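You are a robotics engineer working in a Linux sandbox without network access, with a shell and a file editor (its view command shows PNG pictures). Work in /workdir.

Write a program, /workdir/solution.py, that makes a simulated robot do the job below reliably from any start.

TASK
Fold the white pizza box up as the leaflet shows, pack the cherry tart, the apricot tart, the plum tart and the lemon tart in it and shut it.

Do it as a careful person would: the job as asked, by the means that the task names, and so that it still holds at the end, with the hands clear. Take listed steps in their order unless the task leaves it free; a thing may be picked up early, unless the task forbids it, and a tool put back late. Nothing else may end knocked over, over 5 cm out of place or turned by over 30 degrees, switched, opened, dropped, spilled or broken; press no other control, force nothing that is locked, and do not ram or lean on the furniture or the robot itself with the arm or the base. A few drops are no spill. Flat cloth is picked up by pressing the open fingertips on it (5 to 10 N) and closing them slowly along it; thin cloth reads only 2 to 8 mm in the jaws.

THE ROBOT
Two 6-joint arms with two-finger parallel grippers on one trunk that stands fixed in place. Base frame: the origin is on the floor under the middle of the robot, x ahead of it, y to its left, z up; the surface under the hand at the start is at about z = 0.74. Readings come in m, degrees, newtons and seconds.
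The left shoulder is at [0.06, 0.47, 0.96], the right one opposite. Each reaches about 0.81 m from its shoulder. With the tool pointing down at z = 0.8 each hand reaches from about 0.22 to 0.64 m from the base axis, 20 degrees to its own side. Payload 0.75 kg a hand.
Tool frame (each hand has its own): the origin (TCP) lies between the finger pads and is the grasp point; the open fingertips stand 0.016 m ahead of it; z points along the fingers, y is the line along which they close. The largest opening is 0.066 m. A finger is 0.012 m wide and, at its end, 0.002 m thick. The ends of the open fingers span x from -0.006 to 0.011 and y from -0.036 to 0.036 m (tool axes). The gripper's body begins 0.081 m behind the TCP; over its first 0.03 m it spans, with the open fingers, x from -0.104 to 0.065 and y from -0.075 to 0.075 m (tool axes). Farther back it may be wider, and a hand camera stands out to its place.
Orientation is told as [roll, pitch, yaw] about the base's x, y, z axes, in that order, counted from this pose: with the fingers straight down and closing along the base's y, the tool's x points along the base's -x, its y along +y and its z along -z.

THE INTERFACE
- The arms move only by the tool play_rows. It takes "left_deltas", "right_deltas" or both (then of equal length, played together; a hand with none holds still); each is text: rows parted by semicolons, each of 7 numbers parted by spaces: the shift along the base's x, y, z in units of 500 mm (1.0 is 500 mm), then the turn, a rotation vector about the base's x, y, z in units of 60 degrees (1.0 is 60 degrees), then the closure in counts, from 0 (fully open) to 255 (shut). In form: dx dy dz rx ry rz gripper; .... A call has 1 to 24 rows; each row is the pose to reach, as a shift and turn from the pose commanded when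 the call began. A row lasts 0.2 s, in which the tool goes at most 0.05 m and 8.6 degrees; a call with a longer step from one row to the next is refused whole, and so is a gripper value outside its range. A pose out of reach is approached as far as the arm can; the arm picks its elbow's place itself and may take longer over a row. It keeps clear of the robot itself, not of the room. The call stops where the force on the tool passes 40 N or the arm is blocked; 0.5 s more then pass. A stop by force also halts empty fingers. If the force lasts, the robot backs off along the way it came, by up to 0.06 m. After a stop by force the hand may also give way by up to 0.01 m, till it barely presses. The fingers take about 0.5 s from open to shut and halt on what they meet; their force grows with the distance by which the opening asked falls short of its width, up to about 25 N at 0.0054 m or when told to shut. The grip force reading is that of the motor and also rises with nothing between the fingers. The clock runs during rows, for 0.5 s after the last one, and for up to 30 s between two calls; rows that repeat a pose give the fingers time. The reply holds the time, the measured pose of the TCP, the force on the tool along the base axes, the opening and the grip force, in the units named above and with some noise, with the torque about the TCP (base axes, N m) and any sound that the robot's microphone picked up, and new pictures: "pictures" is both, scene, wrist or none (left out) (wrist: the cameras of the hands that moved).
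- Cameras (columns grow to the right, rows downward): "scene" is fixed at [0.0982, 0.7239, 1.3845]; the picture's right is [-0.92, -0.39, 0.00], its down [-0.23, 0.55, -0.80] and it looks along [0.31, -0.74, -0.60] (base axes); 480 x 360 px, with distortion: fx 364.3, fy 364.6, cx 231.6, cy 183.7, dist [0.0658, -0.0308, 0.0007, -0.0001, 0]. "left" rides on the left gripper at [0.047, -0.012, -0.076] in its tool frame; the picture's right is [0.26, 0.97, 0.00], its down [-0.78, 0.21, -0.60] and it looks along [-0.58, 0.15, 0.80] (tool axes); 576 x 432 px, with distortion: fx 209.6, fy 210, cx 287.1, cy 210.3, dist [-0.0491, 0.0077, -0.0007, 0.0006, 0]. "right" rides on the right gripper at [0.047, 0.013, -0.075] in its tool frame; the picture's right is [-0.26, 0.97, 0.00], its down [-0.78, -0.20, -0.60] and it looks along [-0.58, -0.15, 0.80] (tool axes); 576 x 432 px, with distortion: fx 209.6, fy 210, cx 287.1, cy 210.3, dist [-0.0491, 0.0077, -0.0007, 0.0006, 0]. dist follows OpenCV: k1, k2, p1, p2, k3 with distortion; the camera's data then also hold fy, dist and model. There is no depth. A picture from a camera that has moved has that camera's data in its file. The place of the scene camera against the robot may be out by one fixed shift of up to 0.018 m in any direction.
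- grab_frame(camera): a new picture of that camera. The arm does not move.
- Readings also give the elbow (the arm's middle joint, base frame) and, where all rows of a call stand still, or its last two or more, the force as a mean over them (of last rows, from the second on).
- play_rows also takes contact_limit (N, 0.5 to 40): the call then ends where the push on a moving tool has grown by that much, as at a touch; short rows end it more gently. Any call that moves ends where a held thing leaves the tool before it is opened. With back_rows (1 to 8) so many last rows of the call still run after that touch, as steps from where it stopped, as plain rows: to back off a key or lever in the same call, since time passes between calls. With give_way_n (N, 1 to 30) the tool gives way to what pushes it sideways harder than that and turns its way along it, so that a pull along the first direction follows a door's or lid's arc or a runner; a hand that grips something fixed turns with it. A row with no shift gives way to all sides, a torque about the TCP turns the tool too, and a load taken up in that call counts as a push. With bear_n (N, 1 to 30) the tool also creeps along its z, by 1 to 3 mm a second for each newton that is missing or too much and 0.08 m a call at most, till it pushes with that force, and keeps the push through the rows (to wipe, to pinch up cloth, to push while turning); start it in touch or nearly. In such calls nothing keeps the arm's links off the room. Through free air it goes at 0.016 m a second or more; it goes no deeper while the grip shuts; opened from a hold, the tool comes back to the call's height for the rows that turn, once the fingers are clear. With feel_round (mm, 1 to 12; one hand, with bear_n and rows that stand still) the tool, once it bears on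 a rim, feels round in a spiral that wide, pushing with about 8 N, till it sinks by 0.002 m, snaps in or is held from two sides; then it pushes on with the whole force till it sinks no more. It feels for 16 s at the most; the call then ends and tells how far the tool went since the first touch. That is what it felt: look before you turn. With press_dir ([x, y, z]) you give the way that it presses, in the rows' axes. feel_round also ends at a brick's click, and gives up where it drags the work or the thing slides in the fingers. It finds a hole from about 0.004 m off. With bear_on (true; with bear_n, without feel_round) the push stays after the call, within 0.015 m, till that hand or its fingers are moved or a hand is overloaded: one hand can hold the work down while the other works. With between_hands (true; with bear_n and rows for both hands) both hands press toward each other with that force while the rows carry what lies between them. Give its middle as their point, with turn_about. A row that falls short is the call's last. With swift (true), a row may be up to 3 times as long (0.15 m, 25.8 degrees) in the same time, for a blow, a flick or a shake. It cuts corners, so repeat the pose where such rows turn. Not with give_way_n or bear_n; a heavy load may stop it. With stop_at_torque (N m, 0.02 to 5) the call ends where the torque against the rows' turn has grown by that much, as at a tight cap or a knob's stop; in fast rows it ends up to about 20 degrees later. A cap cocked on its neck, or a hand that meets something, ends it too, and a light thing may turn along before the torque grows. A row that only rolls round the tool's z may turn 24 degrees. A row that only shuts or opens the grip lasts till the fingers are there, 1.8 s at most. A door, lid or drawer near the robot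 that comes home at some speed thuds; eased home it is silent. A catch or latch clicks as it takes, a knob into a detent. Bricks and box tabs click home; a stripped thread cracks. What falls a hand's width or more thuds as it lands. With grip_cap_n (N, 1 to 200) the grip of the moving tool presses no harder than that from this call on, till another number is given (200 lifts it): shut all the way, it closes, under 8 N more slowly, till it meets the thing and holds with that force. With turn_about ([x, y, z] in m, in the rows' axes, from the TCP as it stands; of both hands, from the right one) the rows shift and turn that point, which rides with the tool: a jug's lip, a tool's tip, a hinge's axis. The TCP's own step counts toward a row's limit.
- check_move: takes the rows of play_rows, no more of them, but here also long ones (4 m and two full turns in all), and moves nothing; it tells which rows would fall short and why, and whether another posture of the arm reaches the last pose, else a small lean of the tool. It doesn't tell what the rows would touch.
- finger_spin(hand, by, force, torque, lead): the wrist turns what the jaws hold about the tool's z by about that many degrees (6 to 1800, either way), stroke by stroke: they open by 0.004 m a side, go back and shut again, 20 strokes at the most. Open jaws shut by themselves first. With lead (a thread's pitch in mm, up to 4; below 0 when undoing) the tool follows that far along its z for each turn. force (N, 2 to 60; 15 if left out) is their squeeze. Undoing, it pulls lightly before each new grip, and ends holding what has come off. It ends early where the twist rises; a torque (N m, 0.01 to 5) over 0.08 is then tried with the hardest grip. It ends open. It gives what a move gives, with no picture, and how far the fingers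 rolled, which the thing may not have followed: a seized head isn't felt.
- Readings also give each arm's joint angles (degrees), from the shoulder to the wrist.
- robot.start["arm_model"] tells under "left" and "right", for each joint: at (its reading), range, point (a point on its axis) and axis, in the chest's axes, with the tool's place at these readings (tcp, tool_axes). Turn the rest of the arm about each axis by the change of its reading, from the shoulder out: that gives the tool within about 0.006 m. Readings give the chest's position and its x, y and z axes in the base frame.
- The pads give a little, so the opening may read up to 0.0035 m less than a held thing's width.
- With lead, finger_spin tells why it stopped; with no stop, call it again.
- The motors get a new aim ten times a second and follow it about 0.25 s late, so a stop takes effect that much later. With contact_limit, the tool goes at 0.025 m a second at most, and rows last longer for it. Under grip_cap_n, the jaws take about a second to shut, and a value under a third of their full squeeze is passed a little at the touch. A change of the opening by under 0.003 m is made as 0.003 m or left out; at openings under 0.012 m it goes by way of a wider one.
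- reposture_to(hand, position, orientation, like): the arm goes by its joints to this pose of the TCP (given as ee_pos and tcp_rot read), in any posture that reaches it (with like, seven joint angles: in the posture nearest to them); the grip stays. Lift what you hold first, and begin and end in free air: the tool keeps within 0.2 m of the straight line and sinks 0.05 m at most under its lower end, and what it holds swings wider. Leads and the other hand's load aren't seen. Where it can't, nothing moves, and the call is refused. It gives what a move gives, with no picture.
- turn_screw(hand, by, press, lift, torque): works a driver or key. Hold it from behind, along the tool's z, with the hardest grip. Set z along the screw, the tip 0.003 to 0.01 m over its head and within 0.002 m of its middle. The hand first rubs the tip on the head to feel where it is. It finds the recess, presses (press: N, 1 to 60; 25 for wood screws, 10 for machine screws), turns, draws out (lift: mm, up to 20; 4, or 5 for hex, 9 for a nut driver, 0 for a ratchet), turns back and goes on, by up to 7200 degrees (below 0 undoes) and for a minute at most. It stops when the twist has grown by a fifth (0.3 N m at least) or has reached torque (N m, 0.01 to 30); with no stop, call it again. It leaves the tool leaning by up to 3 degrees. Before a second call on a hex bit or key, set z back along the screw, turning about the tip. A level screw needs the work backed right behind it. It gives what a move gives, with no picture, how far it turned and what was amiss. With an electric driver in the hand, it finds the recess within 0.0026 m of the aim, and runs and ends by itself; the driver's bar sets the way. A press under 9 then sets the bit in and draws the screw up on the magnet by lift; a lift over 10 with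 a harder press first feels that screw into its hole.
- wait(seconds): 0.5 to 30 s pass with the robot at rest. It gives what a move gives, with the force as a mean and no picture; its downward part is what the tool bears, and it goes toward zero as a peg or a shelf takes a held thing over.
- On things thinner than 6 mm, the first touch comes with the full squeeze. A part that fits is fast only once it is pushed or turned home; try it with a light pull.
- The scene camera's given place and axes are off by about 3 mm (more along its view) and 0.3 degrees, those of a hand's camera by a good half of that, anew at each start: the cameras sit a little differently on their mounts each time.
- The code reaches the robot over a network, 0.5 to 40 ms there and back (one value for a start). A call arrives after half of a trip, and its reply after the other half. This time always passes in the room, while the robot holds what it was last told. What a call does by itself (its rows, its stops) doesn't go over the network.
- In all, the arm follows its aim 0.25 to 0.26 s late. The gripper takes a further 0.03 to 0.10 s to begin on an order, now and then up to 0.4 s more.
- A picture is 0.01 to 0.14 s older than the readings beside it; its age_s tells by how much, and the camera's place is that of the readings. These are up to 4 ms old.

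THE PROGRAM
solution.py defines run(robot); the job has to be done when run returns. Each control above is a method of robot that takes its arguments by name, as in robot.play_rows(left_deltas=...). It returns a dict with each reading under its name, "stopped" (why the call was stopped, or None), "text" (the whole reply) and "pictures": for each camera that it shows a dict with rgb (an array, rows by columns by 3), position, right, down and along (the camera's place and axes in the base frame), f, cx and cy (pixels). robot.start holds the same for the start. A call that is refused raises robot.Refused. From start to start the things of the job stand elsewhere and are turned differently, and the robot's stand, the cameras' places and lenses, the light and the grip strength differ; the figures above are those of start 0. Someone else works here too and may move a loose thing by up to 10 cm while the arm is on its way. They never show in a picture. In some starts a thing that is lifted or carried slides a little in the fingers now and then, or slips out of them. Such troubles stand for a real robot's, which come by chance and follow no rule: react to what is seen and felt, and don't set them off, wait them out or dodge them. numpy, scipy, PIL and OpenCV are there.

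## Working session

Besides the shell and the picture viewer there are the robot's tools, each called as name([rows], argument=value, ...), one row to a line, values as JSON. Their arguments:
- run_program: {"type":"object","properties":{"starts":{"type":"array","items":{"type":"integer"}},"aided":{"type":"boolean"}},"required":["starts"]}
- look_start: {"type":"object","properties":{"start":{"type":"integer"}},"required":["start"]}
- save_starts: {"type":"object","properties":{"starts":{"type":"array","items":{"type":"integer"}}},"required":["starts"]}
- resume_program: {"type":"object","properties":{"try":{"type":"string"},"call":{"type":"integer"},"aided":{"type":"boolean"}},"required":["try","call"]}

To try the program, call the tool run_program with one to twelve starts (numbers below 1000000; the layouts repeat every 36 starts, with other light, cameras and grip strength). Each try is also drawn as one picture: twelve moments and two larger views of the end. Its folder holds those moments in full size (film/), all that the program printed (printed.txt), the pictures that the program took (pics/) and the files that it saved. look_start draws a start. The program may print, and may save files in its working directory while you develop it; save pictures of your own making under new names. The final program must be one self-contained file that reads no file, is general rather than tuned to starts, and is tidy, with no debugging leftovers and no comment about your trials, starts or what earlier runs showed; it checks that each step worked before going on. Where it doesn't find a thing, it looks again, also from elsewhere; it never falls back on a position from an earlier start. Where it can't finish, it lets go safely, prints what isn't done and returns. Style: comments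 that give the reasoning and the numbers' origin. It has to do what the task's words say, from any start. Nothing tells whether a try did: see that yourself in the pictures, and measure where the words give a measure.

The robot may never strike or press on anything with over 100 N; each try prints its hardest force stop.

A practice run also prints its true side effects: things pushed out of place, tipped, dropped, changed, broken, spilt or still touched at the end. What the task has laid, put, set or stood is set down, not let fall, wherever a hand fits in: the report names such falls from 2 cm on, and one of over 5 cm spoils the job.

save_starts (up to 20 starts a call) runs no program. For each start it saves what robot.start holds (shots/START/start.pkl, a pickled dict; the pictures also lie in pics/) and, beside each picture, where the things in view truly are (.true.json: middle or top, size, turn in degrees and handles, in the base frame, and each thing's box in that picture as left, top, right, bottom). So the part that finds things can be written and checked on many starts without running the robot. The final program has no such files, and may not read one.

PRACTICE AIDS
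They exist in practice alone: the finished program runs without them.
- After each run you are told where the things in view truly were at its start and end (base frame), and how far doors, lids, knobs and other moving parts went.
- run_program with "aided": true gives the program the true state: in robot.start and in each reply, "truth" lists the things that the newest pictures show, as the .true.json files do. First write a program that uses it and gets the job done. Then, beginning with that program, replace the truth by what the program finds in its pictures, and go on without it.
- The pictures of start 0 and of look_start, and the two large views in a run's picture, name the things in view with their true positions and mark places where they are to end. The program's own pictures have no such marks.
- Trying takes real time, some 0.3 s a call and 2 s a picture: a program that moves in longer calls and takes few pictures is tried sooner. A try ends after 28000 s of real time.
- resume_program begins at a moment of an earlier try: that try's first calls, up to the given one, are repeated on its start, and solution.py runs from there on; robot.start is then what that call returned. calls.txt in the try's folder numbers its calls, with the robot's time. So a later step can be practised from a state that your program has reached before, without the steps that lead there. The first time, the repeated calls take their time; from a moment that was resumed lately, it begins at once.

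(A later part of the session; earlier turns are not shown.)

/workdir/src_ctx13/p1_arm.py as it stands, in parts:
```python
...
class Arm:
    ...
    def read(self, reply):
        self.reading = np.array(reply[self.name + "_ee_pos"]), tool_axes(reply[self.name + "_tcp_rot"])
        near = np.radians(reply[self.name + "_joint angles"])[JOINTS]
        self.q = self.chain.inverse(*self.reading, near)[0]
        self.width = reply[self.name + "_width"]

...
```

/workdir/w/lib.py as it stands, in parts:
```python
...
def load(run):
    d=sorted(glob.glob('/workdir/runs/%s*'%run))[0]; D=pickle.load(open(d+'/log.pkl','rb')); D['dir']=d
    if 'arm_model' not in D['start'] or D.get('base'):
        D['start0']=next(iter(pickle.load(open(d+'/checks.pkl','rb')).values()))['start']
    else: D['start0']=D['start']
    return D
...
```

run_program(starts=[17,4,3,15,27,0,23,29], aided=true)

```text
start 17: the program ran to its end; ended at 1774 s after 1075 calls; force stops 0; side effects: none; picture: runs/110_start17/film.png
truly, at the start (base frame, m): white pizza box middle [0.372, -0.104, 0.741], turned -12.0 degrees; cherry tart middle [0.541, 0.301, 0.751], turned 111.0 degrees; white pizza box inside top [0.372, -0.103, 0.743], turned -12.0 degrees; apricot tart middle [0.298, -0.385, 0.751], turned 17.0 degrees; plum tart middle [0.218, 0.31, 0.751], turned 177.0 degrees; lemon tart middle [0.55, -0.266, 0.751], turned 175.0 degrees; white pizza box lid middle [0.422, 0.127, 0.741], turned to 0.0 degrees (shut 90.0, open 0.0); white pizza box left lid wing middle [0.319, 0.152, 0.741], turned to 0.0 degrees (shut 90.0, open 0.0); white pizza box lid flap middle [0.445, 0.235, 0.741], turned to 0.0 degrees (shut 90.0, open 0.0); white pizza box back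 wall middle [0.397, 0.014, 0.741], turned to -0.0 degrees (shut 90.0, open 0.0); white pizza box right lid wing middle [0.526, 0.107, 0.741], turned to 0.0 degrees (shut 90.0, open 0.0); white pizza box left back ear middle [0.285, 0.037, 0.741], turned to 0.0 degrees (shut 90.0, open 0.0); white pizza box front wall middle [0.346, -0.223, 0.741], turned to -0.0 degrees (shut 90.0, open 0.0); white pizza box right back ear middle [0.51, -0.011, 0.741], turned to 0.0 degrees (shut 90.0, open 0.0); white pizza box wall top middle [0.341, -0.249, 0.741], turned to -0.0 degrees (shut 90.0, open 0.0); white pizza box left side middle [0.259, -0.08, 0.741], turned to 0.0 degrees (shut 90.0, open 0.0)
truly, at the end (base frame, m): white pizza box middle [0.43, -0.103, 0.741], turned -3.0 degrees; cherry tart middle [0.578, 0.384, 0.751], turned 120.0 degrees; white pizza box inside top [0.43, -0.102, 0.743], turned -3.0 degrees; apricot tart middle [0.364, -0.467, 0.751], turned -3.0 degrees; plum tart middle [0.35, 0.413, 0.751], turned 165.0 degrees; lemon tart middle [0.589, -0.357, 0.751], turned 162.0 degrees; white pizza box left front ear middle [0.312, -0.22, 0.754], turned to 0.1 degrees (shut 90.0, open 0.0); white pizza box left side middle [0.318, -0.097, 0.754], turned to 30.4 degrees (shut 90.0, open 0.0); white pizza box front wall middle [0.424, -0.224, 0.742], turned to 0.1 degrees (shut 90.0, open 0.0); white pizza box wall top middle [0.422, -0.251, 0.742], turned to 0.4 degrees (shut 90.0, open 0.0); white pizza box inner wall middle [0.421, -0.278, 0.742], turned to -0.0 degrees (shut 90.0, open 0.0); white pizza box left back ear middle [0.325, 0.023, 0.754], turned to -0.0 degrees (shut 90.0, open 0.0); white pizza box right front ear middle [0.521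, -0.231, 0.765], turned to -0.6 degrees (shut 90.0, open 0.0); white pizza box right side middle [0.528, -0.109, 0.765], turned to 75.0 degrees (shut 90.0, open 0.0); white pizza box back wall middle [0.437, 0.017, 0.741], turned to -0.0 degrees (shut 90.0, open 0.0); white pizza box right back ear middle [0.535, 0.011, 0.765], turned to -0.6 degrees (shut 90.0, open 0.0)
truly, parts that move: white pizza box lid turns from 90 (shut) to 0 (open) degrees: 0 at the start, 0 to 0.1 on the way, 0 at the end; white pizza box left lid wing turns from 90 (shut) to 0 (open) degrees: 0 at the start, 0 to 0.2 on the way, 0.2 at the end; white pizza box lid flap turns from 90 (shut) to 0 (open) degrees: 0 at the start, 0 to 0.2 on the way, 0.2 at the end; white pizza box back wall turns from 90 (shut) to 0 (open) degrees: -0 at the start, -0.2 to 0.1 on the way, -0 at the end; white pizza box right lid wing turns from 90 (shut) to 0 (open) degrees: 0 at the start, 0 to 0.2 on the way, 0.1 at the end; white pizza box left back ear turns from 90 (shut) to 0 (open) degrees: 0 at the start, 0 to 0 on the way, -0 at the end; white pizza box front wall turns from 90 (shut) to 0 (open) degrees: -0 at the start, -0.1 to 0.4 on the way, 0.1 at the end; white pizza box right back ear turns from 90 (shut) to 0 (open) degrees: 0 at the start, -7.3 to 0 on the way, -0.6 at the end

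start 4: the program ran to its end; ended at 1223 s after 713 calls; force stops 2, the hardest at 40 N; side effects: none; picture: runs/110_start4/film.png
truly, at the start (base frame, m): white pizza box middle [0.496, -0.003, 0.741], turned 8.0 degrees; cherry tart middle [0.523, 0.461, 0.751], turned 177.0 degrees; white pizza box inside top [0.496, -0.001, 0.743], turned 8.0 degrees; apricot tart middle [0.556, -0.356, 0.751], turned -143.0 degrees; plum tart middle [0.663, 0.294, 0.751], turned -128.0 degrees; lemon tart middle [0.61, -0.462, 0.751], turned 8.0 degrees; white pizza box left back ear middle [0.365, 0.1, 0.741], turned to 0.0 degrees (shut 90.0, open 0.0); white pizza box left lid wing middle [0.359, 0.22, 0.741], turned to 0.0 degrees (shut 90.0, open 0.0); white pizza box left front ear middle [0.399, -0.14, 0.741], turned to -0.0 degrees (shut 90.0, open 0.0); white pizza box back wall middle [0.48, 0.117, 0.741], turned to -0.0 degrees (shut 90.0, open 0.0); white pizza box lid middle [0.464, 0.231, 0.741], turned to 0.0 degrees (shut 90.0, open 0.0); white pizza box left side middle [0.382, -0.019, 0.741], turned to 0.0 degrees (shut 90.0, open 0.0); white pizza box front wall middle [0.513, -0.123, 0.741], turned to -0.0 degrees (shut 90.0, open 0.0); white pizza box wall top middle [0.517, -0.15, 0.741], turned to -0.0 degrees (shut 90.0, open 0.0); white pizza box inner wall middle [0.52, -0.176, 0.741], turned to 0.0 degrees (shut 90.0, open 0.0); white pizza box lid flap middle [0.449, 0.341, 0.741], turned to 0.0 degrees (shut 90.0, open 0.0)
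truly, at the end (base frame, m): white pizza box inside top [0.421, -0.04, 0.743], turned -2.0 degrees; white pizza box wall top middle [0.419, -0.135, 0.79], turned to 84.5 degrees (shut 90.0, open 0.0); white pizza box front wall middle [0.419, -0.139, 0.766], turned to 89.4 degrees (shut 90.0, open 0.0); white pizza box inner wall middle [0.419, -0.132, 0.767], turned to 94.6 degrees (shut 90.0, open 0.0)
truly, parts that move: white pizza box left back ear turns from 90 (shut) to 0 (open) degrees: 0 at the start, -8.5 to 164.5 on the way, 89.6 at the end; white pizza box left lid wing turns from 90 (shut) to 0 (open) degrees: 0 at the start, 0 to 159.4 on the way, 87.8 at the end; white pizza box left front ear turns from 90 (shut) to 0 (open) degrees: -0 at the start, -8.4 to 148.3 on the way, 89.6 at the end; white pizza box back wall turns from 90 (shut) to 0 (open) degrees: -0 at the start, -0.4 to 90.5 on the way, 87.5 at the end; white pizza box lid turns from 90 (shut) to 0 (open) degrees: 0 at the start, -1.5 to 94.6 on the way, 94.6 at the end; white pizza box left side turns from 90 (shut) to 0 (open) degrees: 0 at the start, 0 to 141.1 on the way, 89.6 at the end; white pizza box front wall turns from 90 (shut) to 0 (open) degrees: -0 at the start, -0.2 to 91.1 on the way, 89.4 at the end; white pizza box wall top turns from 90 (shut) to 0 (open) degrees: -0 at the start, -0.2 to 104 on the way, 84.5 at the end

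start 3: the program ran to its end; ended at 1184 s after 715 calls; force stops 0; side effects: none; picture: runs/110_start3/film.png
truly, at the start (base frame, m): white pizza box middle [0.461, -0.013, 0.741], turned 8.0 degrees; cherry tart middle [0.581, 0.374, 0.751], turned 50.0 degrees; white pizza box inside top [0.461, -0.011, 0.743], turned 8.0 degrees; apricot tart middle [0.477, -0.272, 0.751], turned -24.0 degrees; plum tart middle [0.632, 0.461, 0.751], turned 91.0 degrees; lemon tart middle [0.484, -0.391, 0.751], turned 107.0 degrees; white pizza box left front ear middle [0.365, -0.151, 0.741], turned to -0.0 degrees (shut 90.0, open 0.0); white pizza box wall top middle [0.483, -0.16, 0.741], turned to -0.0 degrees (shut 90.0, open 0.0); white pizza box inner wall middle [0.487, -0.186, 0.741], turned to 0.0 degrees (shut 90.0, open 0.0); white pizza box front wall middle [0.479, -0.132, 0.741], turned to -0.0 degrees (shut 90.0, open 0.0); white pizza box left lid wing middle [0.322, 0.208, 0.741], turned to 0.0 degrees (shut 90.0, open 0.0); white pizza box lid middle [0.427, 0.221, 0.741], turned to 0.0 degrees (shut 90.0, open 0.0); white pizza box left side middle [0.347, -0.03, 0.741], turned to 0.0 degrees (shut 90.0, open 0.0); white pizza box left back ear middle [0.33, 0.089, 0.741], turned to 0.0 degrees (shut 90.0, open 0.0); white pizza box back wall middle [0.444, 0.107, 0.741], turned to -0.0 degrees (shut 90.0, open 0.0); white pizza box lid flap middle [0.411, 0.331, 0.741], turned to 0.0 degrees (shut 90.0, open 0.0)
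truly, at the end (base frame, m): white pizza box inside top [0.417, -0.046, 0.743], turned -4.0 degrees; white pizza box wall top middle [0.411, -0.141, 0.79], turned to 84.8 degrees (shut 90.0, open 0.0); white pizza box front wall middle [0.411, -0.144, 0.766], turned to 89.4 degrees (shut 90.0, open 0.0); white pizza box inner wall middle [0.411, -0.137, 0.767], turned to 94.3 degrees (shut 90.0, open 0.0)
truly, parts that move: white pizza box left front ear turns from 90 (shut) to 0 (open) degrees: -0 at the start, -8.2 to 147.5 on the way, 89.6 at the end; white pizza box wall top turns from 90 (shut) to 0 (open) degrees: -0 at the start, -0.4 to 107.3 on the way, 84.8 at the end; white pizza box inner wall turns from 90 (shut) to 0 (open) degrees: 0 at the start, 0 to 108.6 on the way, 94.3 at the end; white pizza box front wall turns from 90 (shut) to 0 (open) degrees: -0 at the start, -0.2 to 90.2 on the way, 89.4 at the end; white pizza box left lid wing turns from 90 (shut) to 0 (open) degrees: 0 at the start, 0 to 160.3 on the way, 88.8 at the end; white pizza box lid turns from 90 (shut) to 0 (open) degrees: 0 at the start, -2.7 to 92.2 on the way, 92.2 at the end; white pizza box left side turns from 90 (shut) to 0 (open) degrees: 0 at the start, 0 to 140.8 on the way, 89.4 at the end; white pizza box left back ear turns from 90 (shut) to 0 (open) degrees: 0 at the start, -8.3 to 162.8 on the way, 89.6 at the end

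start 15: the program ran to its end; ended at 1737 s after 1013 calls; force stops 3, the hardest at 41 N; side effects: none; picture: runs/110_start15/film.png
truly, at the start (base frame, m): white pizza box middle [0.462, 0.102, 0.741], turned 8.0 degrees; cherry tart middle [0.431, 0.541, 0.751], turned -93.0 degrees; white pizza box inside top [0.462, 0.104, 0.743], turned 8.0 degrees; apricot tart middle [0.498, -0.236, 0.751], turned -40.0 degrees; plum tart middle [0.614, 0.501, 0.751], turned 6.0 degrees; lemon tart middle [0.607, -0.351, 0.751], turned 52.0 degrees; white pizza box lid middle [0.43, 0.336, 0.741], turned to 0.0 degrees (shut 90.0, open 0.0); white pizza box lid flap middle [0.415, 0.446, 0.741], turned to 0.0 degrees (shut 90.0, open 0.0); white pizza box right lid wing middle [0.534, 0.354, 0.741], turned to 0.0 degrees (shut 90.0, open 0.0); white pizza box left front ear middle [0.364, -0.035, 0.741], turned to -0.0 degrees (shut 90.0, open 0.0); white pizza box left lid wing middle [0.325, 0.325, 0.741], turned to 0.0 degrees (shut 90.0, open 0.0); white pizza box back wall middle [0.446, 0.222, 0.741], turned to -0.0 degrees (shut 90.0, open 0.0); white pizza box left side middle [0.348, 0.086, 0.741], turned to 0.0 degrees (shut 90.0, open 0.0); white pizza box right back ear middle [0.56, 0.237, 0.741], turned to 0.0 degrees (shut 90.0, open 0.0); white pizza box left back ear middle [0.331, 0.205, 0.741], turned to 0.0 degrees (shut 90.0, open 0.0); white pizza box front wall middle [0.479, -0.018, 0.741], turned to -0.0 degrees (shut 90.0, open 0.0)
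truly, at the end (base frame, m): white pizza box inside top [0.41, -0.051, 0.743], turned -3.0 degrees; white pizza box wall top middle [0.405, -0.146, 0.79], turned to 84.4 degrees (shut 90.0, open 0.0); white pizza box front wall middle [0.405, -0.15, 0.766], turned to 89.4 degrees (shut 90.0, open 0.0); white pizza box inner wall middle [0.405, -0.143, 0.767], turned to 94.7 degrees (shut 90.0, open 0.0)
truly, parts that move: white pizza box lid turns from 90 (shut) to 0 (open) degrees: 0 at the start, -1.3 to 94 on the way, 94 at the end; white pizza box lid flap turns from 90 (shut) to 0 (open) degrees: 0 at the start, 0 to 118.1 on the way, 85.9 at the end; white pizza box right lid wing turns from 90 (shut) to 0 (open) degrees: 0 at the start, 0 to 158.7 on the way, 87.8 at the end; white pizza box left front ear turns from 90 (shut) to 0 (open) degrees: -0 at the start, -8.8 to 148.7 on the way, 89.6 at the end; white pizza box left lid wing turns from 90 (shut) to 0 (open) degrees: 0 at the start, 0 to 161.9 on the way, 87.8 at the end; white pizza box back wall turns from 90 (shut) to 0 (open) degrees: -0 at the start, -0.2 to 90.5 on the way, 88.1 at the end; white pizza box left side turns from 90 (shut) to 0 (open) degrees: 0 at the start, 0 to 141.2 on the way, 89.5 at the end; white pizza box right back ear turns from 90 (shut) to 0 (open) degrees: 0 at the start, -8.1 to 169.1 on the way, 90.5 at the end

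start 27: the program ran to its end; ended at 1220 s after 713 calls; force stops 1, the hardest at 40 N; side effects: none; picture: runs/110_start27/film.png
truly, at the start (base frame, m): white pizza box middle [0.435, -0.112, 0.741], turned -6.0 degrees; cherry tart middle [0.437, 0.486, 0.751], turned 131.0 degrees; white pizza box inside top [0.435, -0.11, 0.743], turned -6.0 degrees; apricot tart middle [0.559, -0.45, 0.751], turned -118.0 degrees; plum tart middle [0.37, 0.331, 0.751], turned 153.0 degrees; lemon tart middle [0.396, -0.383, 0.751], turned -141.0 degrees; white pizza box front wall middle [0.422, -0.232, 0.741], turned to -0.0 degrees (shut 90.0, open 0.0); white pizza box left front ear middle [0.307, -0.221, 0.741], turned to -0.0 degrees (shut 90.0, open 0.0); white pizza box wall top middle [0.418, -0.259, 0.741], turned to -0.0 degrees (shut 90.0, open 0.0); white pizza box left side middle [0.32, -0.099, 0.741], turned to 0.0 degrees (shut 90.0, open 0.0); white pizza box left lid wing middle [0.357, 0.138, 0.741], turned to 0.0 degrees (shut 90.0, open 0.0); white pizza box inner wall middle [0.415, -0.286, 0.741], turned to 0.0 degrees (shut 90.0, open 0.0); white pizza box left back ear middle [0.334, 0.02, 0.741], turned to 0.0 degrees (shut 90.0, open 0.0); white pizza box lid middle [0.462, 0.123, 0.741], turned to 0.0 degrees (shut 90.0, open 0.0); white pizza box back wall middle [0.449, 0.008, 0.741], turned to -0.0 degrees (shut 90.0, open 0.0); white pizza box right front ear middle [0.536, -0.247, 0.741], turned to -0.0 degrees (shut 90.0, open 0.0)
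truly, at the end (base frame, m): white pizza box inside top [0.413, -0.036, 0.743], turned -2.0 degrees; white pizza box wall top middle [0.41, -0.131, 0.79], turned to 88.0 degrees (shut 90.0, open 0.0); white pizza box front wall middle [0.41, -0.134, 0.766], turned to 89.4 degrees (shut 90.0, open 0.0); white pizza box inner wall middle [0.41, -0.127, 0.766], turned to 91.2 degrees (shut 90.0, open 0.0); white pizza box back wall middle [0.417, 0.06, 0.766], turned to 88.3 degrees (shut 90.0, open 0.0)
truly, parts that move: white pizza box front wall turns from 90 (shut) to 0 (open) degrees: -0 at the start, -0.2 to 90.8 on the way, 89.4 at the end; white pizza box left front ear turns from 90 (shut) to 0 (open) degrees: -0 at the start, -9.2 to 148.5 on the way, 89.6 at the end; white pizza box wall top turns from 90 (shut) to 0 (open) degrees: -0 at the start, -0.3 to 104 on the way, 88 at the end; white pizza box left side turns from 90 (shut) to 0 (open) degrees: 0 at the start, 0 to 141.3 on the way, 89.5 at the end; white pizza box left lid wing turns from 90 (shut) to 0 (open) degrees: 0 at the start, 0 to 162.1 on the way, 87.9 at the end; white pizza box inner wall turns from 90 (shut) to 0 (open) degrees: 0 at the start, -0.2 to 108.5 on the way, 91.2 at the end; white pizza box left back ear turns from 90 (shut) to 0 (open) degrees: 0 at the start, -9.3 to 165.8 on the way, 89.5 at the end; white pizza box lid turns from 90 (shut) to 0 (open) degrees: 0 at the start, -1.4 to 93.8 on the way, 93.8 at the end

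start 0: the program ran to its end; ended at 630 s after 375 calls; force stops 0; side effects: none; picture: runs/110_start0/film.png
truly, at the start (base frame, m): white pizza box middle [0.393, 0.02, 0.741], turned 28.0 degrees; cherry tart middle [0.42, 0.368, 0.751], turned 51.0 degrees; white pizza box inside top [0.392, 0.022, 0.743], turned 28.0 degrees; apricot tart middle [0.357, -0.462, 0.751], turned -123.0 degrees; plum tart middle [0.512, 0.344, 0.751], turned -88.0 degrees; lemon tart middle [0.501, -0.327, 0.751], turned -112.0 degrees; white pizza box right back ear middle [0.437, 0.181, 0.741], turned to 0.0 degrees (shut 90.0, open 0.0); white pizza box back wall middle [0.336, 0.127, 0.741], turned to -0.0 degrees (shut 90.0, open 0.0); white pizza box left front ear middle [0.349, -0.142, 0.741], turned to -0.0 degrees (shut 90.0, open 0.0); white pizza box left side middle [0.291, -0.034, 0.741], turned to 0.0 degrees (shut 90.0, open 0.0); white pizza box right lid wing middle [0.372, 0.281, 0.741], turned to 0.0 degrees (shut 90.0, open 0.0); white pizza box lid middle [0.281, 0.228, 0.741], turned to 0.0 degrees (shut 90.0, open 0.0); white pizza box right side middle [0.495, 0.075, 0.741], turned to 0.0 degrees (shut 90.0, open 0.0); white pizza box front wall middle [0.45, -0.086, 0.741], turned to -0.0 degrees (shut 90.0, open 0.0); white pizza box wall top middle [0.463, -0.11, 0.741], turned to -0.0 degrees (shut 90.0, open 0.0); white pizza box inner wall middle [0.476, -0.134, 0.741], turned to 0.0 degrees (shut 90.0, open 0.0)
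truly, at the end (base frame, m): white pizza box middle [0.409, -0.053, 0.741], turned -6.0 degrees; cherry tart middle [0.43, 0.427, 0.751], turned 61.0 degrees; white pizza box inside top [0.41, -0.051, 0.743], turned -6.0 degrees; plum tart middle [0.511, 0.387, 0.751], turned -83.0 degrees; white pizza box wall top middle [0.399, -0.146, 0.79], turned to 83.5 degrees (shut 90.0, open 0.0); white pizza box inner wall middle [0.4, -0.142, 0.767], turned to 95.6 degrees (shut 90.0, open 0.0); white pizza box front wall middle [0.399, -0.149, 0.766], turned to 89.4 degrees (shut 90.0, open 0.0); white pizza box right back ear middle [0.486, 0.04, 0.766], turned to 73.9 degrees (shut 90.0, open 0.0); white pizza box left front ear middle [0.337, -0.139, 0.766], turned to 89.6 degrees (shut 90.0, open 0.0); white pizza box right front ear middle [0.462, -0.152, 0.766], turned to 89.6 degrees (shut 90.0, open 0.0); white pizza box left back ear middle [0.355, 0.054, 0.766], turned to 75.0 degrees (shut 90.0, open 0.0); white pizza box right side middle [0.501, -0.063, 0.766], turned to 88.9 degrees (shut 90.0, open 0.0); white pizza box left side middle [0.318, -0.042, 0.766], turned to 88.9 degrees (shut 90.0, open 0.0); white pizza box back wall middle [0.423, 0.067, 0.742], turned to 0.1 degrees (shut 90.0, open 0.0); white pizza box lid middle [0.435, 0.182, 0.742], turned to -0.1 degrees (shut 90.0, open 0.0); white pizza box right lid wing middle [0.541, 0.174, 0.742], turned to 0.2 degrees (shut 90.0, open 0.0)
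truly, parts that move: white pizza box right back ear turns from 90 (shut) to 0 (open) degrees: 0 at the start, -7.9 to 143.2 on the way, 73.9 at the end; white pizza box back wall turns from 90 (shut) to 0 (open) degrees: -0 at the start, -0.6 to 0.2 on the way, 0.1 at the end; white pizza box left front ear turns from 90 (shut) to 0 (open) degrees: -0 at the start, -8.3 to 148.7 on the way, 89.6 at the end; white pizza box left side turns from 90 (shut) to 0 (open) degrees: 0 at the start, 0 to 140.9 on the way, 88.9 at the end; white pizza box right lid wing turns from 90 (shut) to 0 (open) degrees: 0 at the start, 0 to 0.3 on the way, 0.2 at the end; white pizza box lid turns from 90 (shut) to 0 (open) degrees: 0 at the start, -0.2 to 0.2 on the way, -0.1 at the end; white pizza box right side turns from 90 (shut) to 0 (open) degrees: 0 at the start, 0 to 140.8 on the way, 88.9 at the end; white pizza box front wall turns from 90 (shut) to 0 (open) degrees: -0 at the start, -0.2 to 90.5 on the way, 89.4 at the end

start 23: the program ran to its end; ended at 1291 s after 757 calls; force stops 0; side effects: none; picture: runs/110_start23/film.png
truly, at the start (base frame, m): white pizza box middle [0.378, -0.105, 0.741], turned 21.0 degrees; cherry tart middle [0.233, 0.311, 0.751], turned 131.0 degrees; white pizza box inside top [0.378, -0.104, 0.743], turned 21.0 degrees; apricot tart middle [0.341, -0.454, 0.751], turned -116.0 degrees; plum tart middle [0.34, 0.315, 0.751], turned -159.0 degrees; lemon tart middle [0.573, -0.438, 0.751], turned 83.0 degrees; white pizza box lid middle [0.296, 0.116, 0.741], turned to 0.0 degrees (shut 90.0, open 0.0); white pizza box right lid wing middle [0.394, 0.156, 0.741], turned to 0.0 degrees (shut 90.0, open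 0.0); white pizza box back wall middle [0.336, 0.008, 0.741], turned to -0.0 degrees (shut 90.0, open 0.0); white pizza box right back ear middle [0.444, 0.048, 0.741], turned to 0.0 degrees (shut 90.0, open 0.0); white pizza box inner wall middle [0.44, -0.269, 0.741], turned to 0.0 degrees (shut 90.0, open 0.0); white pizza box wall top middle [0.43, -0.244, 0.741], turned to -0.0 degrees (shut 90.0, open 0.0); white pizza box left front ear middle [0.313, -0.26, 0.741], turned to -0.0 degrees (shut 90.0, open 0.0); white pizza box left lid wing middle [0.195, 0.082, 0.741], turned to 0.0 degrees (shut 90.0, open 0.0); white pizza box front wall middle [0.421, -0.218, 0.741], turned to -0.0 degrees (shut 90.0, open 0.0); white pizza box lid flap middle [0.257, 0.22, 0.741], turned to 0.0 degrees (shut 90.0, open 0.0)
truly, at the end (base frame, m): white pizza box inside top [0.411, -0.041, 0.743], turned -2.0 degrees; white pizza box wall top middle [0.408, -0.136, 0.79], turned to 84.2 degrees (shut 90.0, open 0.0); white pizza box front wall middle [0.408, -0.139, 0.766], turned to 89.4 degrees (shut 90.0, open 0.0); white pizza box inner wall middle [0.408, -0.132, 0.767], turned to 94.9 degrees (shut 90.0, open 0.0)
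truly, parts that move: white pizza box lid turns from 90 (shut) to 0 (open) degrees: 0 at the start, -1.4 to 92.2 on the way, 92.2 at the end; white pizza box right lid wing turns from 90 (shut) to 0 (open) degrees: 0 at the start, 0 to 159 on the way, 87.8 at the end; white pizza box back wall turns from 90 (shut) to 0 (open) degrees: -0 at the start, -0.4 to 90.5 on the way, 89.9 at the end; white pizza box right back ear turns from 90 (shut) to 0 (open) degrees: 0 at the start, -7.3 to 168.8 on the way, 89.6 at the end; white pizza box inner wall turns from 90 (shut) to 0 (open) degrees: 0 at the start, 0 to 108.7 on the way, 94.9 at the end; white pizza box wall top turns from 90 (shut) to 0 (open) degrees: -0 at the start, -0.1 to 108.1 on the way, 84.2 at the end; white pizza box left front ear turns from 90 (shut) to 0 (open) degrees: -0 at the start, -7.4 to 149.1 on the way, 89.6 at the end; white pizza box left lid wing turns from 90 (shut) to 0 (open) degrees: 0 at the start, 0 to 161.4 on the way, 89.5 at the end

start 29: the program ran to its end; ended at 1260 s after 744 calls; force stops 1, the hardest at 40 N; side effects: none; picture: runs/110_start29/film.png
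truly, at the start (base frame, m): white pizza box middle [0.359, -0.089, 0.741], turned 24.0 degrees; cherry tart middle [0.357, 0.329, 0.751], turned 38.0 degrees; white pizza box inside top [0.358, -0.088, 0.743], turned 24.0 degrees; apricot tart middle [0.341, -0.56, 0.751], turned 79.0 degrees; plum tart middle [0.545, 0.288, 0.751], turned 119.0 degrees; lemon tart middle [0.484, -0.459, 0.751], turned 174.0 degrees; white pizza box back wall middle [0.31, 0.021, 0.741], turned to -0.0 degrees (shut 90.0, open 0.0); white pizza box right back ear middle [0.416, 0.067, 0.741], turned to 0.0 degrees (shut 90.0, open 0.0); white pizza box right lid wing middle [0.359, 0.173, 0.741], turned to 0.0 degrees (shut 90.0, open 0.0); white pizza box lid middle [0.264, 0.127, 0.741], turned to -0.0 degrees (shut 90.0, open 0.0); white pizza box right side middle [0.465, -0.043, 0.741], turned to 0.0 degrees (shut 90.0, open 0.0); white pizza box left back ear middle [0.205, -0.026, 0.741], turned to 0.0 degrees (shut 90.0, open 0.0); white pizza box inner wall middle [0.43, -0.249, 0.741], turned to 0.0 degrees (shut 90.0, open 0.0); white pizza box left lid wing middle [0.166, 0.087, 0.741], turned to 0.0 degrees (shut 90.0, open 0.0); white pizza box wall top middle [0.419, -0.225, 0.741], turned to -0.0 degrees (shut 90.0, open 0.0); white pizza box lid flap middle [0.219, 0.229, 0.741], turned to 0.0 degrees (shut 90.0, open 0.0)
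truly, at the end (base frame, m): white pizza box inside top [0.419, -0.042, 0.743], turned -1.0 degrees; white pizza box wall top middle [0.417, -0.137, 0.79], turned to 81.0 degrees (shut 90.0, open 0.0); white pizza box front wall middle [0.417, -0.14, 0.766], turned to 89.5 degrees (shut 90.0, open 0.0); white pizza box inner wall middle [0.417, -0.133, 0.767], turned to 98.0 degrees (shut 90.0, open 0.0)
truly, parts that move: white pizza box back wall turns from 90 (shut) to 0 (open) degrees: -0 at the start, -0.4 to 90.5 on the way, 90.1 at the end; white pizza box right back ear turns from 90 (shut) to 0 (open) degrees: 0 at the start, -7.6 to 169.2 on the way, 89.6 at the end; white pizza box right lid wing turns from 90 (shut) to 0 (open) degrees: 0 at the start, 0 to 160 on the way, 87.8 at the end; white pizza box lid turns from 90 (shut) to 0 (open) degrees: -0 at the start, -1.2 to 92 on the way, 92 at the end; white pizza box right side turns from 90 (shut) to 0 (open) degrees: 0 at the start, 0 to 140.6 on the way, 89.4 at the end; white pizza box left back ear turns from 90 (shut) to 0 (open) degrees: 0 at the start, -7.3 to 165.7 on the way, 89.6 at the end; white pizza box inner wall turns from 90 (shut) to 0 (open) degrees: 0 at the start, 0 to 109.9 on the way, 98 at the end; white pizza box left lid wing turns from 90 (shut) to 0 (open) degrees: 0 at the start, 0 to 158.2 on the way, 87.8 at the end
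```

```bash
cd /workdir; for d in runs/110*; do echo "## $d"; grep -E "While|DONE|GAVE|Error|STOPPED|REFUSED" $d/out.txt | grep -v "left the tool" | cut -c1-170 | head -24; done; du -sh runs
```

```text
## runs/110_start0
REFUSED reposture_to it found no way there; nothing moved
While folding the lid's wings: the robot refused a move: it found no way there; nothing moved.
REFUSED reposture_to it found no way there; nothing moved
While folding the lid's wings: the robot refused a move: it found no way there; nothing moved.
REFUSED reposture_to it found no way there; nothing moved
While folding the lid's wings: the robot refused a move: it found no way there; nothing moved.
REFUSED reposture_to it found no way there; nothing moved
While folding the lid's wings: the robot refused a move: it found no way there; nothing moved.
REFUSED reposture_to it found no way there; nothing moved
While folding the lid's wings: the robot refused a move: it found no way there; nothing moved.
REFUSED reposture_to it found no way there; nothing moved
While folding the lid's wings: the robot refused a move: it found no way there; nothing moved.
GAVE UP
## runs/110_start15
38 STOPPED ['<module>', 'centre'] stopped in row 8 (left hand): the force on the tool passed its limit at 40 N (the readings are from after the 
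While placing the blank: stopped in row 8 (left hand): the force on the tool passed its limit at 40 N (the readings are from after the stop); the commanded pose is now th
61 STOPPED ['<module>', 'centre'] stopped in row 9 (left hand): the force on the tool passed its limit at 40 N (the readings are from after the 
While placing the blank: stopped in row 9 (left hand): the force on the tool passed its limit at 40 N (the readings are from after the stop); the commanded pose is now th
While raising the sides: the side+ does not stay up.
While raising the sides: the box has slid from its station.
560 STOPPED ['set_to', 'bite'] stopped in row 5 (right hand): the force on the tool passed its limit at 41 N (the readings are from after the
While bending the inner: stopped in row 5 (right hand): the force on the tool passed its limit at 41 N (the readings are from after the stop); the commanded pose is now t
While folding the lid's flap: the box is not where it was.
DONE 1009 pics 210 real 1636 {'front': 89, 'top': 84, 'inner': 95, 'back': 88, 'lid': 94, 'flap': 86, 'side-': 90, 'fe-': 90, 'be-': 90, 'wing-': 88, 'side+': 90, 'fe+': 
## runs/110_start17
While raising the sides: the box has slid from its station.
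While raising the sides: the side- does not stay up.
While raising the sides: the box has slid from its station.
While raising the sides: the side- does not stay up.
While raising the sides: the box does not slide to its station.
While raising the sides: the side- does not stay up.
GAVE UP
## runs/110_start23
While raising the sides: the box has slid from its station.
REFUSED reposture_to it found no way there; nothing moved
While folding the lid's wings: the robot refused a move: it found no way there; nothing moved.
REFUSED reposture_to it found no way there; nothing moved
While folding the lid's wings: the robot refused a move: it found no way there; nothing moved.
REFUSED reposture_to it found no way there; nothing moved
While folding the lid's wings: the robot refused a move: it found no way there; nothing moved.
DONE 753 pics 158 real 1219 {'front': 89, 'top': 84, 'inner': 95, 'back': 90, 'lid': 92, 'flap': 88, 'side-': 89, 'fe-': 90, 'be-': 90, 'wing-': 90, 'side+': 89, 'fe+': 9
## runs/110_start27
248 STOPPED ['set_to', 'bite'] stopped in row 5 (right hand): the force on the tool passed its limit at 40 N (the readings are from after the
While bending the inner: stopped in row 5 (right hand): the force on the tool passed its limit at 40 N (the readings are from after the stop); the commanded pose is now t
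REFUSED reposture_to it found no way there; nothing moved
While folding the lid's wings: the robot refused a move: it found no way there; nothing moved.
REFUSED reposture_to it found no way there; nothing moved
While folding the lid's wings: the robot refused a move: it found no way there; nothing moved.
While packing the apricot tart: the apricot tart has been moved.
DONE 709 pics 151 real 1164 {'front': 89, 'top': 88, 'inner': 91, 'back': 88, 'lid': 94, 'flap': 86, 'side-': 90, 'fe-': 90, 'be-': 90, 'wing-': 88, 'side+': 90, 'fe+': 9
## runs/110_start29
REFUSED reposture_to it found no way there; nothing moved
While folding the lid's wings: the robot refused a move: it found no way there; nothing moved.
578 STOPPED ['<module>', 'centre'] stopped in row 11 (right hand): the force on the tool passed its limit at 40 N (the readings are from after th
While setting the back ears square: stopped in row 11 (right hand): the force on the tool passed its limit at 40 N (the readings are from after the stop); the commanded p
DONE 740 pics 154 real 1198 {'front': 90, 'top': 81, 'inner': 98, 'back': 90, 'lid': 92, 'flap': 88, 'side-': 89, 'fe-': 90, 'be-': 90, 'wing-': 88, 'side+': 89, 'fe+': 9
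## runs/110_start3
While placing the blank: the cherry tart has been moved.
REFUSED reposture_to it found no way there; nothing moved
While folding the lid's wings: the robot refused a move: it found no way there; nothing moved.
REFUSED reposture_to it found no way there; nothing moved
While folding the lid's wings: the robot refused a move: it found no way there; nothing moved.
While folding the lid's wings: the box has slid from its station.
DONE 711 pics 156 real 1128 {'front': 89, 'top': 85, 'inner': 94, 'back': 90, 'lid': 92, 'flap': 88, 'side-': 89, 'fe-': 90, 'be-': 90, 'wing-': 89, 'side+': 89, 'fe+': 9
## runs/110_start4
266 STOPPED ['set_to', 'bite'] stopped in row 3 (right hand): the force on the tool passed its limit at 40 N (the readings are from after the
While bending the inner: stopped in row 3 (right hand): the force on the tool passed its limit at 40 N (the readings are from after the stop); the commanded pose is now t
367 STOPPED ['<module>', 'centre'] stopped in row 8 (right hand): the force on the tool passed its limit at 40 N (the readings are from after the
While folding the lid's wings: stopped in row 8 (right hand): the force on the tool passed its limit at 40 N (the readings are from after the stop); the commanded pose is
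DONE 709 pics 148 real 1213 {'front': 89, 'top': 84, 'inner': 95, 'back': 88, 'lid': 95, 'flap': 85, 'side-': 90, 'fe-': 90, 'be-': 90, 'wing-': 88, 'side+': 90, 'fe+': 9
5.7G	runs
```

```bash
cd /workdir && cat w/lib.py; cat > w/ref.py <<'EOF'
exec(open('/workdir/w/lib.py').read())
for run in sys.argv[1:]:
    D=load(run); L=D['log']
    for i,e in enumerate(L):
        if e.get('refused'):
            last=next(x for x in L[i::-1] if 'left_ee_pos' in x['rep'])['rep']; h=e['args'].get('hand')
            o='left' if h=='right' else 'right'
            print(run,D['base']+i+1,e['tag'],[x['tag'] for x in L[i-2:i]],h,'from',np.round(last[h+'_ee_pos'],2).tolist(),np.round(np.delete(last[h+'_joint angles'],2)).tolist(),'to',np.round(e['args']['position'],2).tolist(),np.round(np.delete(e['args']['like'],2)).tolist(),'other',np.round(last[o+'_ee_pos'],2).tolist())
EOF
python3 w/ref.py 110_start0 110_start23 110_start27 110_start29 110_start3
```

```text
import glob,pickle,json,time,sys
src=''.join(open(f).read() for f in sorted(glob.glob('/workdir/src/p[1-6]_*.py')))
exec(compile(src,'parts','exec'))
np.set_printoptions(precision=2, suppress=True, linewidth=200)
def shot(s):
    S=pickle.load(open(f'/workdir/shots/{s}/start.pkl','rb')); T={}
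    for f in glob.glob(f'/workdir/shots/{s}/pics/*.true.json'):
        for t in json.load(open(f))['things']: T[t['name']]=t
    return S,T
def load(run):
    d=sorted(glob.glob('/workdir/runs/%s*'%run))[0]; D=pickle.load(open(d+'/log.pkl','rb')); D['dir']=d
    if 'arm_model' not in D['start'] or D.get('base'):
        D['start0']=next(iter(pickle.load(open(d+'/checks.pkl','rb')).values()))['start']
    else: D['start0']=D['start']
    return D
def world_at(D,n):
    """World with the state that was logged at absolute call n, and arms as last read."""
    L=D['log']; i=n-D.get('base',0)-1
    W=World(D['start0']); st=L[i]['state']; W.x[:]=st['x']
    if st['P'] is not None: W.P=st['P'].astype(float); W.P=(W.P+W.P.T)/2+1e-12*np.eye(len(W.P))
    rep=next((e['rep'] for e in L[i::-1] if 'left_ee_pos' in e['rep']),D['start'])
    for h,a in W.arms.items(): a.read(rep)
    return W
def views_at(D,W,*ns):
    return [W.view(k,p) for n in ns for k,p in D['log'][n-D.get('base',0)-1]['rep']['pictures'].items()]
def draw(W,v,sc=2,frames=None):
    im=(255*(np.clip(v.rgb,0,255)/255)**0.75).astype(np.uint8)[:,:,::-1]; im=cv2.resize(im,None,fx=sc,fy=sc,interpolation=cv2.INTER_CUBIC)
    m=W.marks_in(v,frames or W.frames(),np.ones(len(MARK_PANEL),bool))
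    for p,c,b,s in zip(m['pixels'],m['clear'],m['band'],m['sure']):
        cv2.circle(im,tuple(np.round((p+0.5)*sc-0.5).astype(int)),1,(0,255,0) if c else (0,128,255) if b else (255,0,255) if s else (255,128,0),-1)
    return im
110_start0 358 fly ['fold_front/press_home', 'fold_front/unhold'] left from [0.41, -0.02, 0.85] [48.0, 44.0, 68.0, 27.0, 51.0, 21.0] to [0.44, 0.15, 0.89] [41.0, 23.0, 98.0, -2.0, 43.0, -4.0] other [0.4, -0.15, 0.86]
110_start0 361 fly ['let_go/withdraw', 'let_go/withdraw'] right from [0.4, -0.15, 0.86] [44.0, 32.0, 83.0, -3.0, 68.0, -38.0] to [0.37, -0.26, 0.97] [35.0, -2.0, 114.0, -3.0, 55.0, 2.0] other [0.41, -0.02, 0.85]
110_start0 364 fly ['let_go/withdraw', 'let_go/withdraw'] right from [0.4, -0.15, 0.86] [44.0, 32.0, 83.0, -3.0, 68.0, -38.0] to [0.37, -0.26, 0.97] [35.0, -2.0, 114.0, -3.0, 55.0, 2.0] other [0.41, -0.02, 0.85]
110_start0 367 fly ['let_go/withdraw', 'let_go/withdraw'] right from [0.4, -0.15, 0.86] [44.0, 31.0, 82.0, -2.0, 69.0, -38.0] to [0.37, -0.26, 0.97] [35.0, -2.0, 114.0, -3.0, 55.0, 2.0] other [0.41, -0.01, 0.85]
110_start0 370 fly ['let_go/withdraw', 'let_go/withdraw'] right from [0.4, -0.15, 0.87] [44.0, 31.0, 82.0, -2.0, 70.0, -38.0] to [0.37, -0.26, 0.97] [35.0, -2.0, 114.0, -3.0, 55.0, 2.0] other [0.41, -0.01, 0.85]
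110_start0 373 fly ['let_go/withdraw', 'let_go/withdraw'] right from [0.4, -0.15, 0.87] [44.0, 31.0, 82.0, -2.0, 70.0, -38.0] to [0.37, -0.26, 0.97] [35.0, -2.0, 114.0, -3.0, 55.0, 2.0] other [0.41, -0.01, 0.86]
110_start23 398 fly ['fold_front/press_home', 'fold_front/unhold'] left from [0.42, -0.01, 0.86] [46.0, 43.0, 68.0, 30.0, 52.0, 22.0] to [0.43, 0.16, 0.89] [40.0, 23.0, 98.0, 1.0, 44.0, -3.0] other [0.4, -0.15, 0.86]
110_start23 401 fly ['let_go/withdraw', 'let_go/withdraw'] right from [0.4, -0.15, 0.86] [43.0, 31.0, 84.0, 0.0, 68.0, -41.0] to [0.37, -0.26, 0.97] [34.0, -2.0, 114.0, 0.0, 56.0, -2.0] other [0.43, -0.01, 0.86]
110_start23 404 fly ['let_go/withdraw', 'let_go/withdraw'] right from [0.4, -0.15, 0.87] [43.0, 30.0, 84.0, 0.0, 68.0, -41.0] to [0.37, -0.26, 0.97] [34.0, -2.0, 114.0, 0.0, 56.0, -2.0] other [0.44, -0.01, 0.87]
110_start27 341 fly ['fold_front/press_home', 'fold_front/unhold'] left from [0.41, -0.01, 0.85] [47.0, 44.0, 66.0, 26.0, 54.0, 28.0] to [0.44, 0.16, 0.89] [40.0, 23.0, 97.0, -3.0, 44.0, 3.0] other [0.4, -0.14, 0.86]
110_start27 344 fly ['let_go/withdraw', 'let_go/withdraw'] right from [0.41, -0.14, 0.87] [45.0, 31.0, 82.0, -2.0, 66.0, -42.0] to [0.37, -0.25, 0.97] [35.0, -2.0, 114.0, -1.0, 53.0, -4.0] other [0.41, -0.0, 0.85]
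110_start29 367 fly ['fold_front/unhold', 'fly/rise'] left from [0.41, -0.0, 0.85] [46.0, 43.0, 68.0, 29.0, 56.0, 23.0] to [0.44, 0.16, 0.89] [39.0, 23.0, 98.0, 1.0, 43.0, -3.0] other [0.4, -0.13, 0.86]
110_start3 330 fly ['fold_front/press_home', 'fold_front/unhold'] left from [0.42, -0.0, 0.85] [45.0, 44.0, 67.0, 29.0, 54.0, 30.0] to [0.44, 0.17, 0.88] [39.0, 23.0, 97.0, 0.0, 46.0, 3.0] other [0.4, -0.13, 0.86]
110_start3 333 fly ['let_go/withdraw', 'let_go/withdraw'] right from [0.4, -0.13, 0.86] [46.0, 31.0, 84.0, -4.0, 65.0, -40.0] to [0.37, -0.25, 0.97] [37.0, -3.0, 115.0, -4.0, 52.0, -0.0] other [0.42, -0.0, 0.85]
```

```bash
cd /workdir && grep -E "measure/observe|While|== STEP|centre/observe slr" runs/110_start17/out.txt | sed 's/measure.observe//; s/play.*//; s/ err [-0-9. ]*/ /' | cut -c1-110 | head -60; echo;  grep -E "measure/observe|While|== STEP|centre/observe slr" runs/110_start15/out.txt | sed 's/measure.observe//; s/play.*//; s/ err [-0-9. ]*/ /' | cut -c1-110 | head -44
```

```text
== STEP 0 finding the blank call 0 t0 real 0 level 0.0 0.0 
== STEP 1 learning how the arms stand call 0 t0 real 4 level 0.0 0.0 
== STEP 2 placing the blank call 11 t11 real 20 level 0.0 0.0 edge 0.000
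94   centre/observe slr q1.00 box 408 -113 -7.7 
== STEP 3 raising the sides call 94 t129 real 144 level 0.0 0.0 
100    rr q0.99 box 409 -112 -7.9 
116    rr q0.99 box 411 -112 -7.2 side+=3.7~1(3.6) 
132    rr q0.98 box 409 -110 -7.3 side+=25.4~1(25.8) 
144    rr q0.98 box 407 -108 -7.8 side+=27.4~1(27.6) 
156    rr q0.98 box 407 -108 -7.7 side+=26.9~1(27.5) 
169    rr q0.97 box 401 -106 -8.6 side+=32.1~1(31.8) 
181    rr q0.98 box 398 -106 -9.0 side+=68.4~0(68.5) 
191    rr q0.99 box 400 -107 -9.2 side+=77.2~0(76.6) 
== STEP 4 raising the sides call 192 t310 real 315 level 0.0 1.7 
204   centre/observe slr q1.00 box 409 -112 -7.2 
210    rr q0.99 box 410 -112 -7.0 
227    rr q0.99 box 406 -115 -8.5 side-=8.4~1(8.1) 
243    rr q0.98 box 417 -110 -8.3 side-=28.1~1(28.3) 
255    rr q0.99 box 419 -109 -8.1 side-=29.0~1(29.4) 
267    rr q0.99 box 423 -108 -8.1 side-=29.2~1(29.5) 
279    rr q0.99 box 430 -106 -7.8 side-=29.2~1(29.6) 
291    rr q0.99 box 430 -106 -7.8 side-=28.7~1(29.3) 
303    rr q0.99 box 430 -106 -7.7 side-=28.6~1(29.6) 
315    rr q0.99 box 429 -106 -7.9 side-=29.0~1(29.5) 
327    rr q0.99 box 430 -105 -8.0 side-=28.7~1(29.6) 
339    rr q0.99 box 432 -105 -7.5 side-=28.6~1(29.5) 
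While raising the sides: the box has slid from its station.
361   centre/observe slr q1.00 box 413 -114 -7.2 
367    rr q0.99 box 414 -114 -7.2 
379    rr q0.99 box 412 -115 -7.4 side-=28.3~1(29.6) 
391    rr q0.99 box 412 -115 -7.5 side-=28.8~1(29.5) 
403    rr q0.99 box 411 -115 -7.6 side-=28.4~1(29.6) 
415    rr q0.99 box 410 -114 -7.9 side-=28.8~1(29.6) 
427    rr q0.99 box 409 -114 -8.0 side-=29.2~1(29.6) 
439    rr q0.99 box 409 -114 -8.1 side-=29.1~1(29.5) 
451    rr q0.99 box 410 -113 -8.3 side-=28.6~1(29.6) 
463    rr q0.99 box 410 -113 -8.4 side-=28.7~1(29.6) 
475    rr q0.99 box 413 -112 -8.3 side-=28.9~1(29.6) 
487    rr q0.99 box 411 -111 -8.8 side-=29.0~1(29.4) 
499    rr q0.99 box 413 -110 -8.8 side-=29.2~1(29.6) 
While raising the sides: the side- does not stay up.
522    rr q0.99 box 416 -108 -8.5 
534    rr q0.99 box 417 -106 -8.6 side-=28.5~1(29.6) 
546    rr q0.98 box 420 -106 -8.3 side-=28.6~1(29.4) 
558    rr q0.99 box 419 -106 -8.4 side-=28.8~1(29.6) 
570    rr q0.99 box 420 -105 -8.3 side-=28.7~1(29.5) 
582    rr q0.99 box 423 -105 -8.0 side-=29.0~1(29.6) 
594    rr q0.98 box 425 -105 -7.5 side-=29.3~1(29.6) 
606    rr q0.99 box 429 -103 -7.6 side-=29.1~1(29.5) 
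618    rr q0.98 box 429 -102 -7.5 side-=28.5~1(29.5) 
630    rr q0.99 box 434 -101 -6.9 side-=29.3~1(30.0) 
642    rr q0.99 box 437 -100 -6.3 side-=29.5~1(30.2) 
While raising the sides: the box has slid from its station.
677   centre/observe slr q1.00 box 418 -113 -6.4 
689   centre/observe slr q1.00 box 414 -114 -6.2 
695    rr q0.98 box 415 -114 -6.3 
707    rr q0.99 box 415 -113 -6.2 side-=29.4~1(30.2) 
719    rr q0.99 box 418 -113 -5.8 side-=29.7~1(30.3) 
731    rr q0.98 box 420 -113 -5.5 side-=29.3~1(30.3) 
743    rr q0.98 box 424 -112 -4.6 side-=29.6~1(30.3) 

== STEP 0 finding the blank call 0 t0 real 0 level 0.0 0.0 
== STEP 1 learning how the arms stand call 0 t0 real 3 level 0.0 0.0 
== STEP 2 placing the blank call 11 t11 real 23 level 0.0 0.0 edge 0.293
While placing the blank: stopped in row 8 (left hand): the force on the tool passed its limit at 40 N (the rea
While placing the blank: stopped in row 9 (left hand): the force on the tool passed its limit at 40 N (the rea
92   centre/observe slr q1.00 box 423 -104 -5.7 
104   centre/observe slr q1.00 box 421 -110 -6.0 
== STEP 3 raising the sides call 104 t145 real 172 level 0.0 0.0 
110    rr q0.98 box 423 -109 -5.8 
126    rr q0.99 box 430 -110 -4.4 side+=6.7~1(6.3) 
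142    rr q0.97 box 425 -109 -5.2 side+=25.3~1(25.9) 
154    rr q0.98 box 425 -109 -5.2 side+=28.6~1(29.2) 
166    rr q0.97 box 425 -108 -5.4 side+=28.8~1(29.2) 
178    rr q0.97 box 426 -108 -5.2 side+=28.8~1(29.2) 
190    rr q0.98 box 425 -107 -5.5 side+=29.6~1(29.2) 
202    rr q0.98 box 424 -107 -5.6 side+=29.5~1(29.2) 
214    rr q0.98 box 423 -107 -5.7 side+=29.4~1(29.2) 
227    rr q0.98 box 419 -107 -6.5 side+=29.4~1(29.0) 
239    rr q0.98 box 419 -107 -6.6 side+=29.1~1(29.2) 
251    rr q0.98 box 419 -106 -6.6 side+=30.0~1(29.3) 
While raising the sides: the side+ does not stay up.
274    rr q0.97 box 418 -106 -6.7 side+=30.5~1(29.2) 
286    rr q0.97 box 417 -105 -6.7 side+=68.9~0(68.7) 
296    rr q0.98 box 420 -106 -6.7 side+=76.9~0(76.8) 
== STEP 4 raising the sides call 297 t498 real 487 level 0.0 1.1 
302    rr q0.99 box 419 -107 -6.6 
318    rr q0.99 box 422 -106 -7.4 side-=5.9~1(5.4) 
334    rr q0.99 box 425 -104 -7.4 side-=26.3~1(26.6) 
346    rr q0.99 box 428 -103 -7.1 side-=27.1~1(27.1) 
358    rr q0.99 box 435 -102 -6.4 side-=26.4~1(27.5) 
370    rr q0.99 box 439 -100 -6.0 side-=26.3~1(27.5) 
382    rr q0.99 box 443 -99 -5.5 side-=26.5~1(27.5) 
While raising the sides: the box has slid from its station.
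404   centre/observe slr q1.00 box 423 -112 -6.1 
416   centre/observe slr q1.00 box 420 -113 -5.9 
422    rr q0.98 box 422 -113 -5.8 
434    rr q0.99 box 426 -110 -5.6 side-=26.6~1(27.5) 
446    rr q0.99 box 428 -109 -5.3 side-=26.5~1(27.0) 
462    rr q0.97 box 429 -108 -4.8 side-=47.0~0(48.3) 
474    rr q0.98 box 427 -109 -5.1 side-=67.9~0(68.5) 
484    rr q0.95 box 426 -109 -5.1 side-=75.5~0(76.9) 
== STEP 5 folding the back ears in call 485 t814 real 783 level 0.0 1.0 
498   centre/observe slr q1.00 box 411 -55 -5.5 
== STEP 6 folding the front ears in call 515 t862 real 838 level 0.0 1.0 
```

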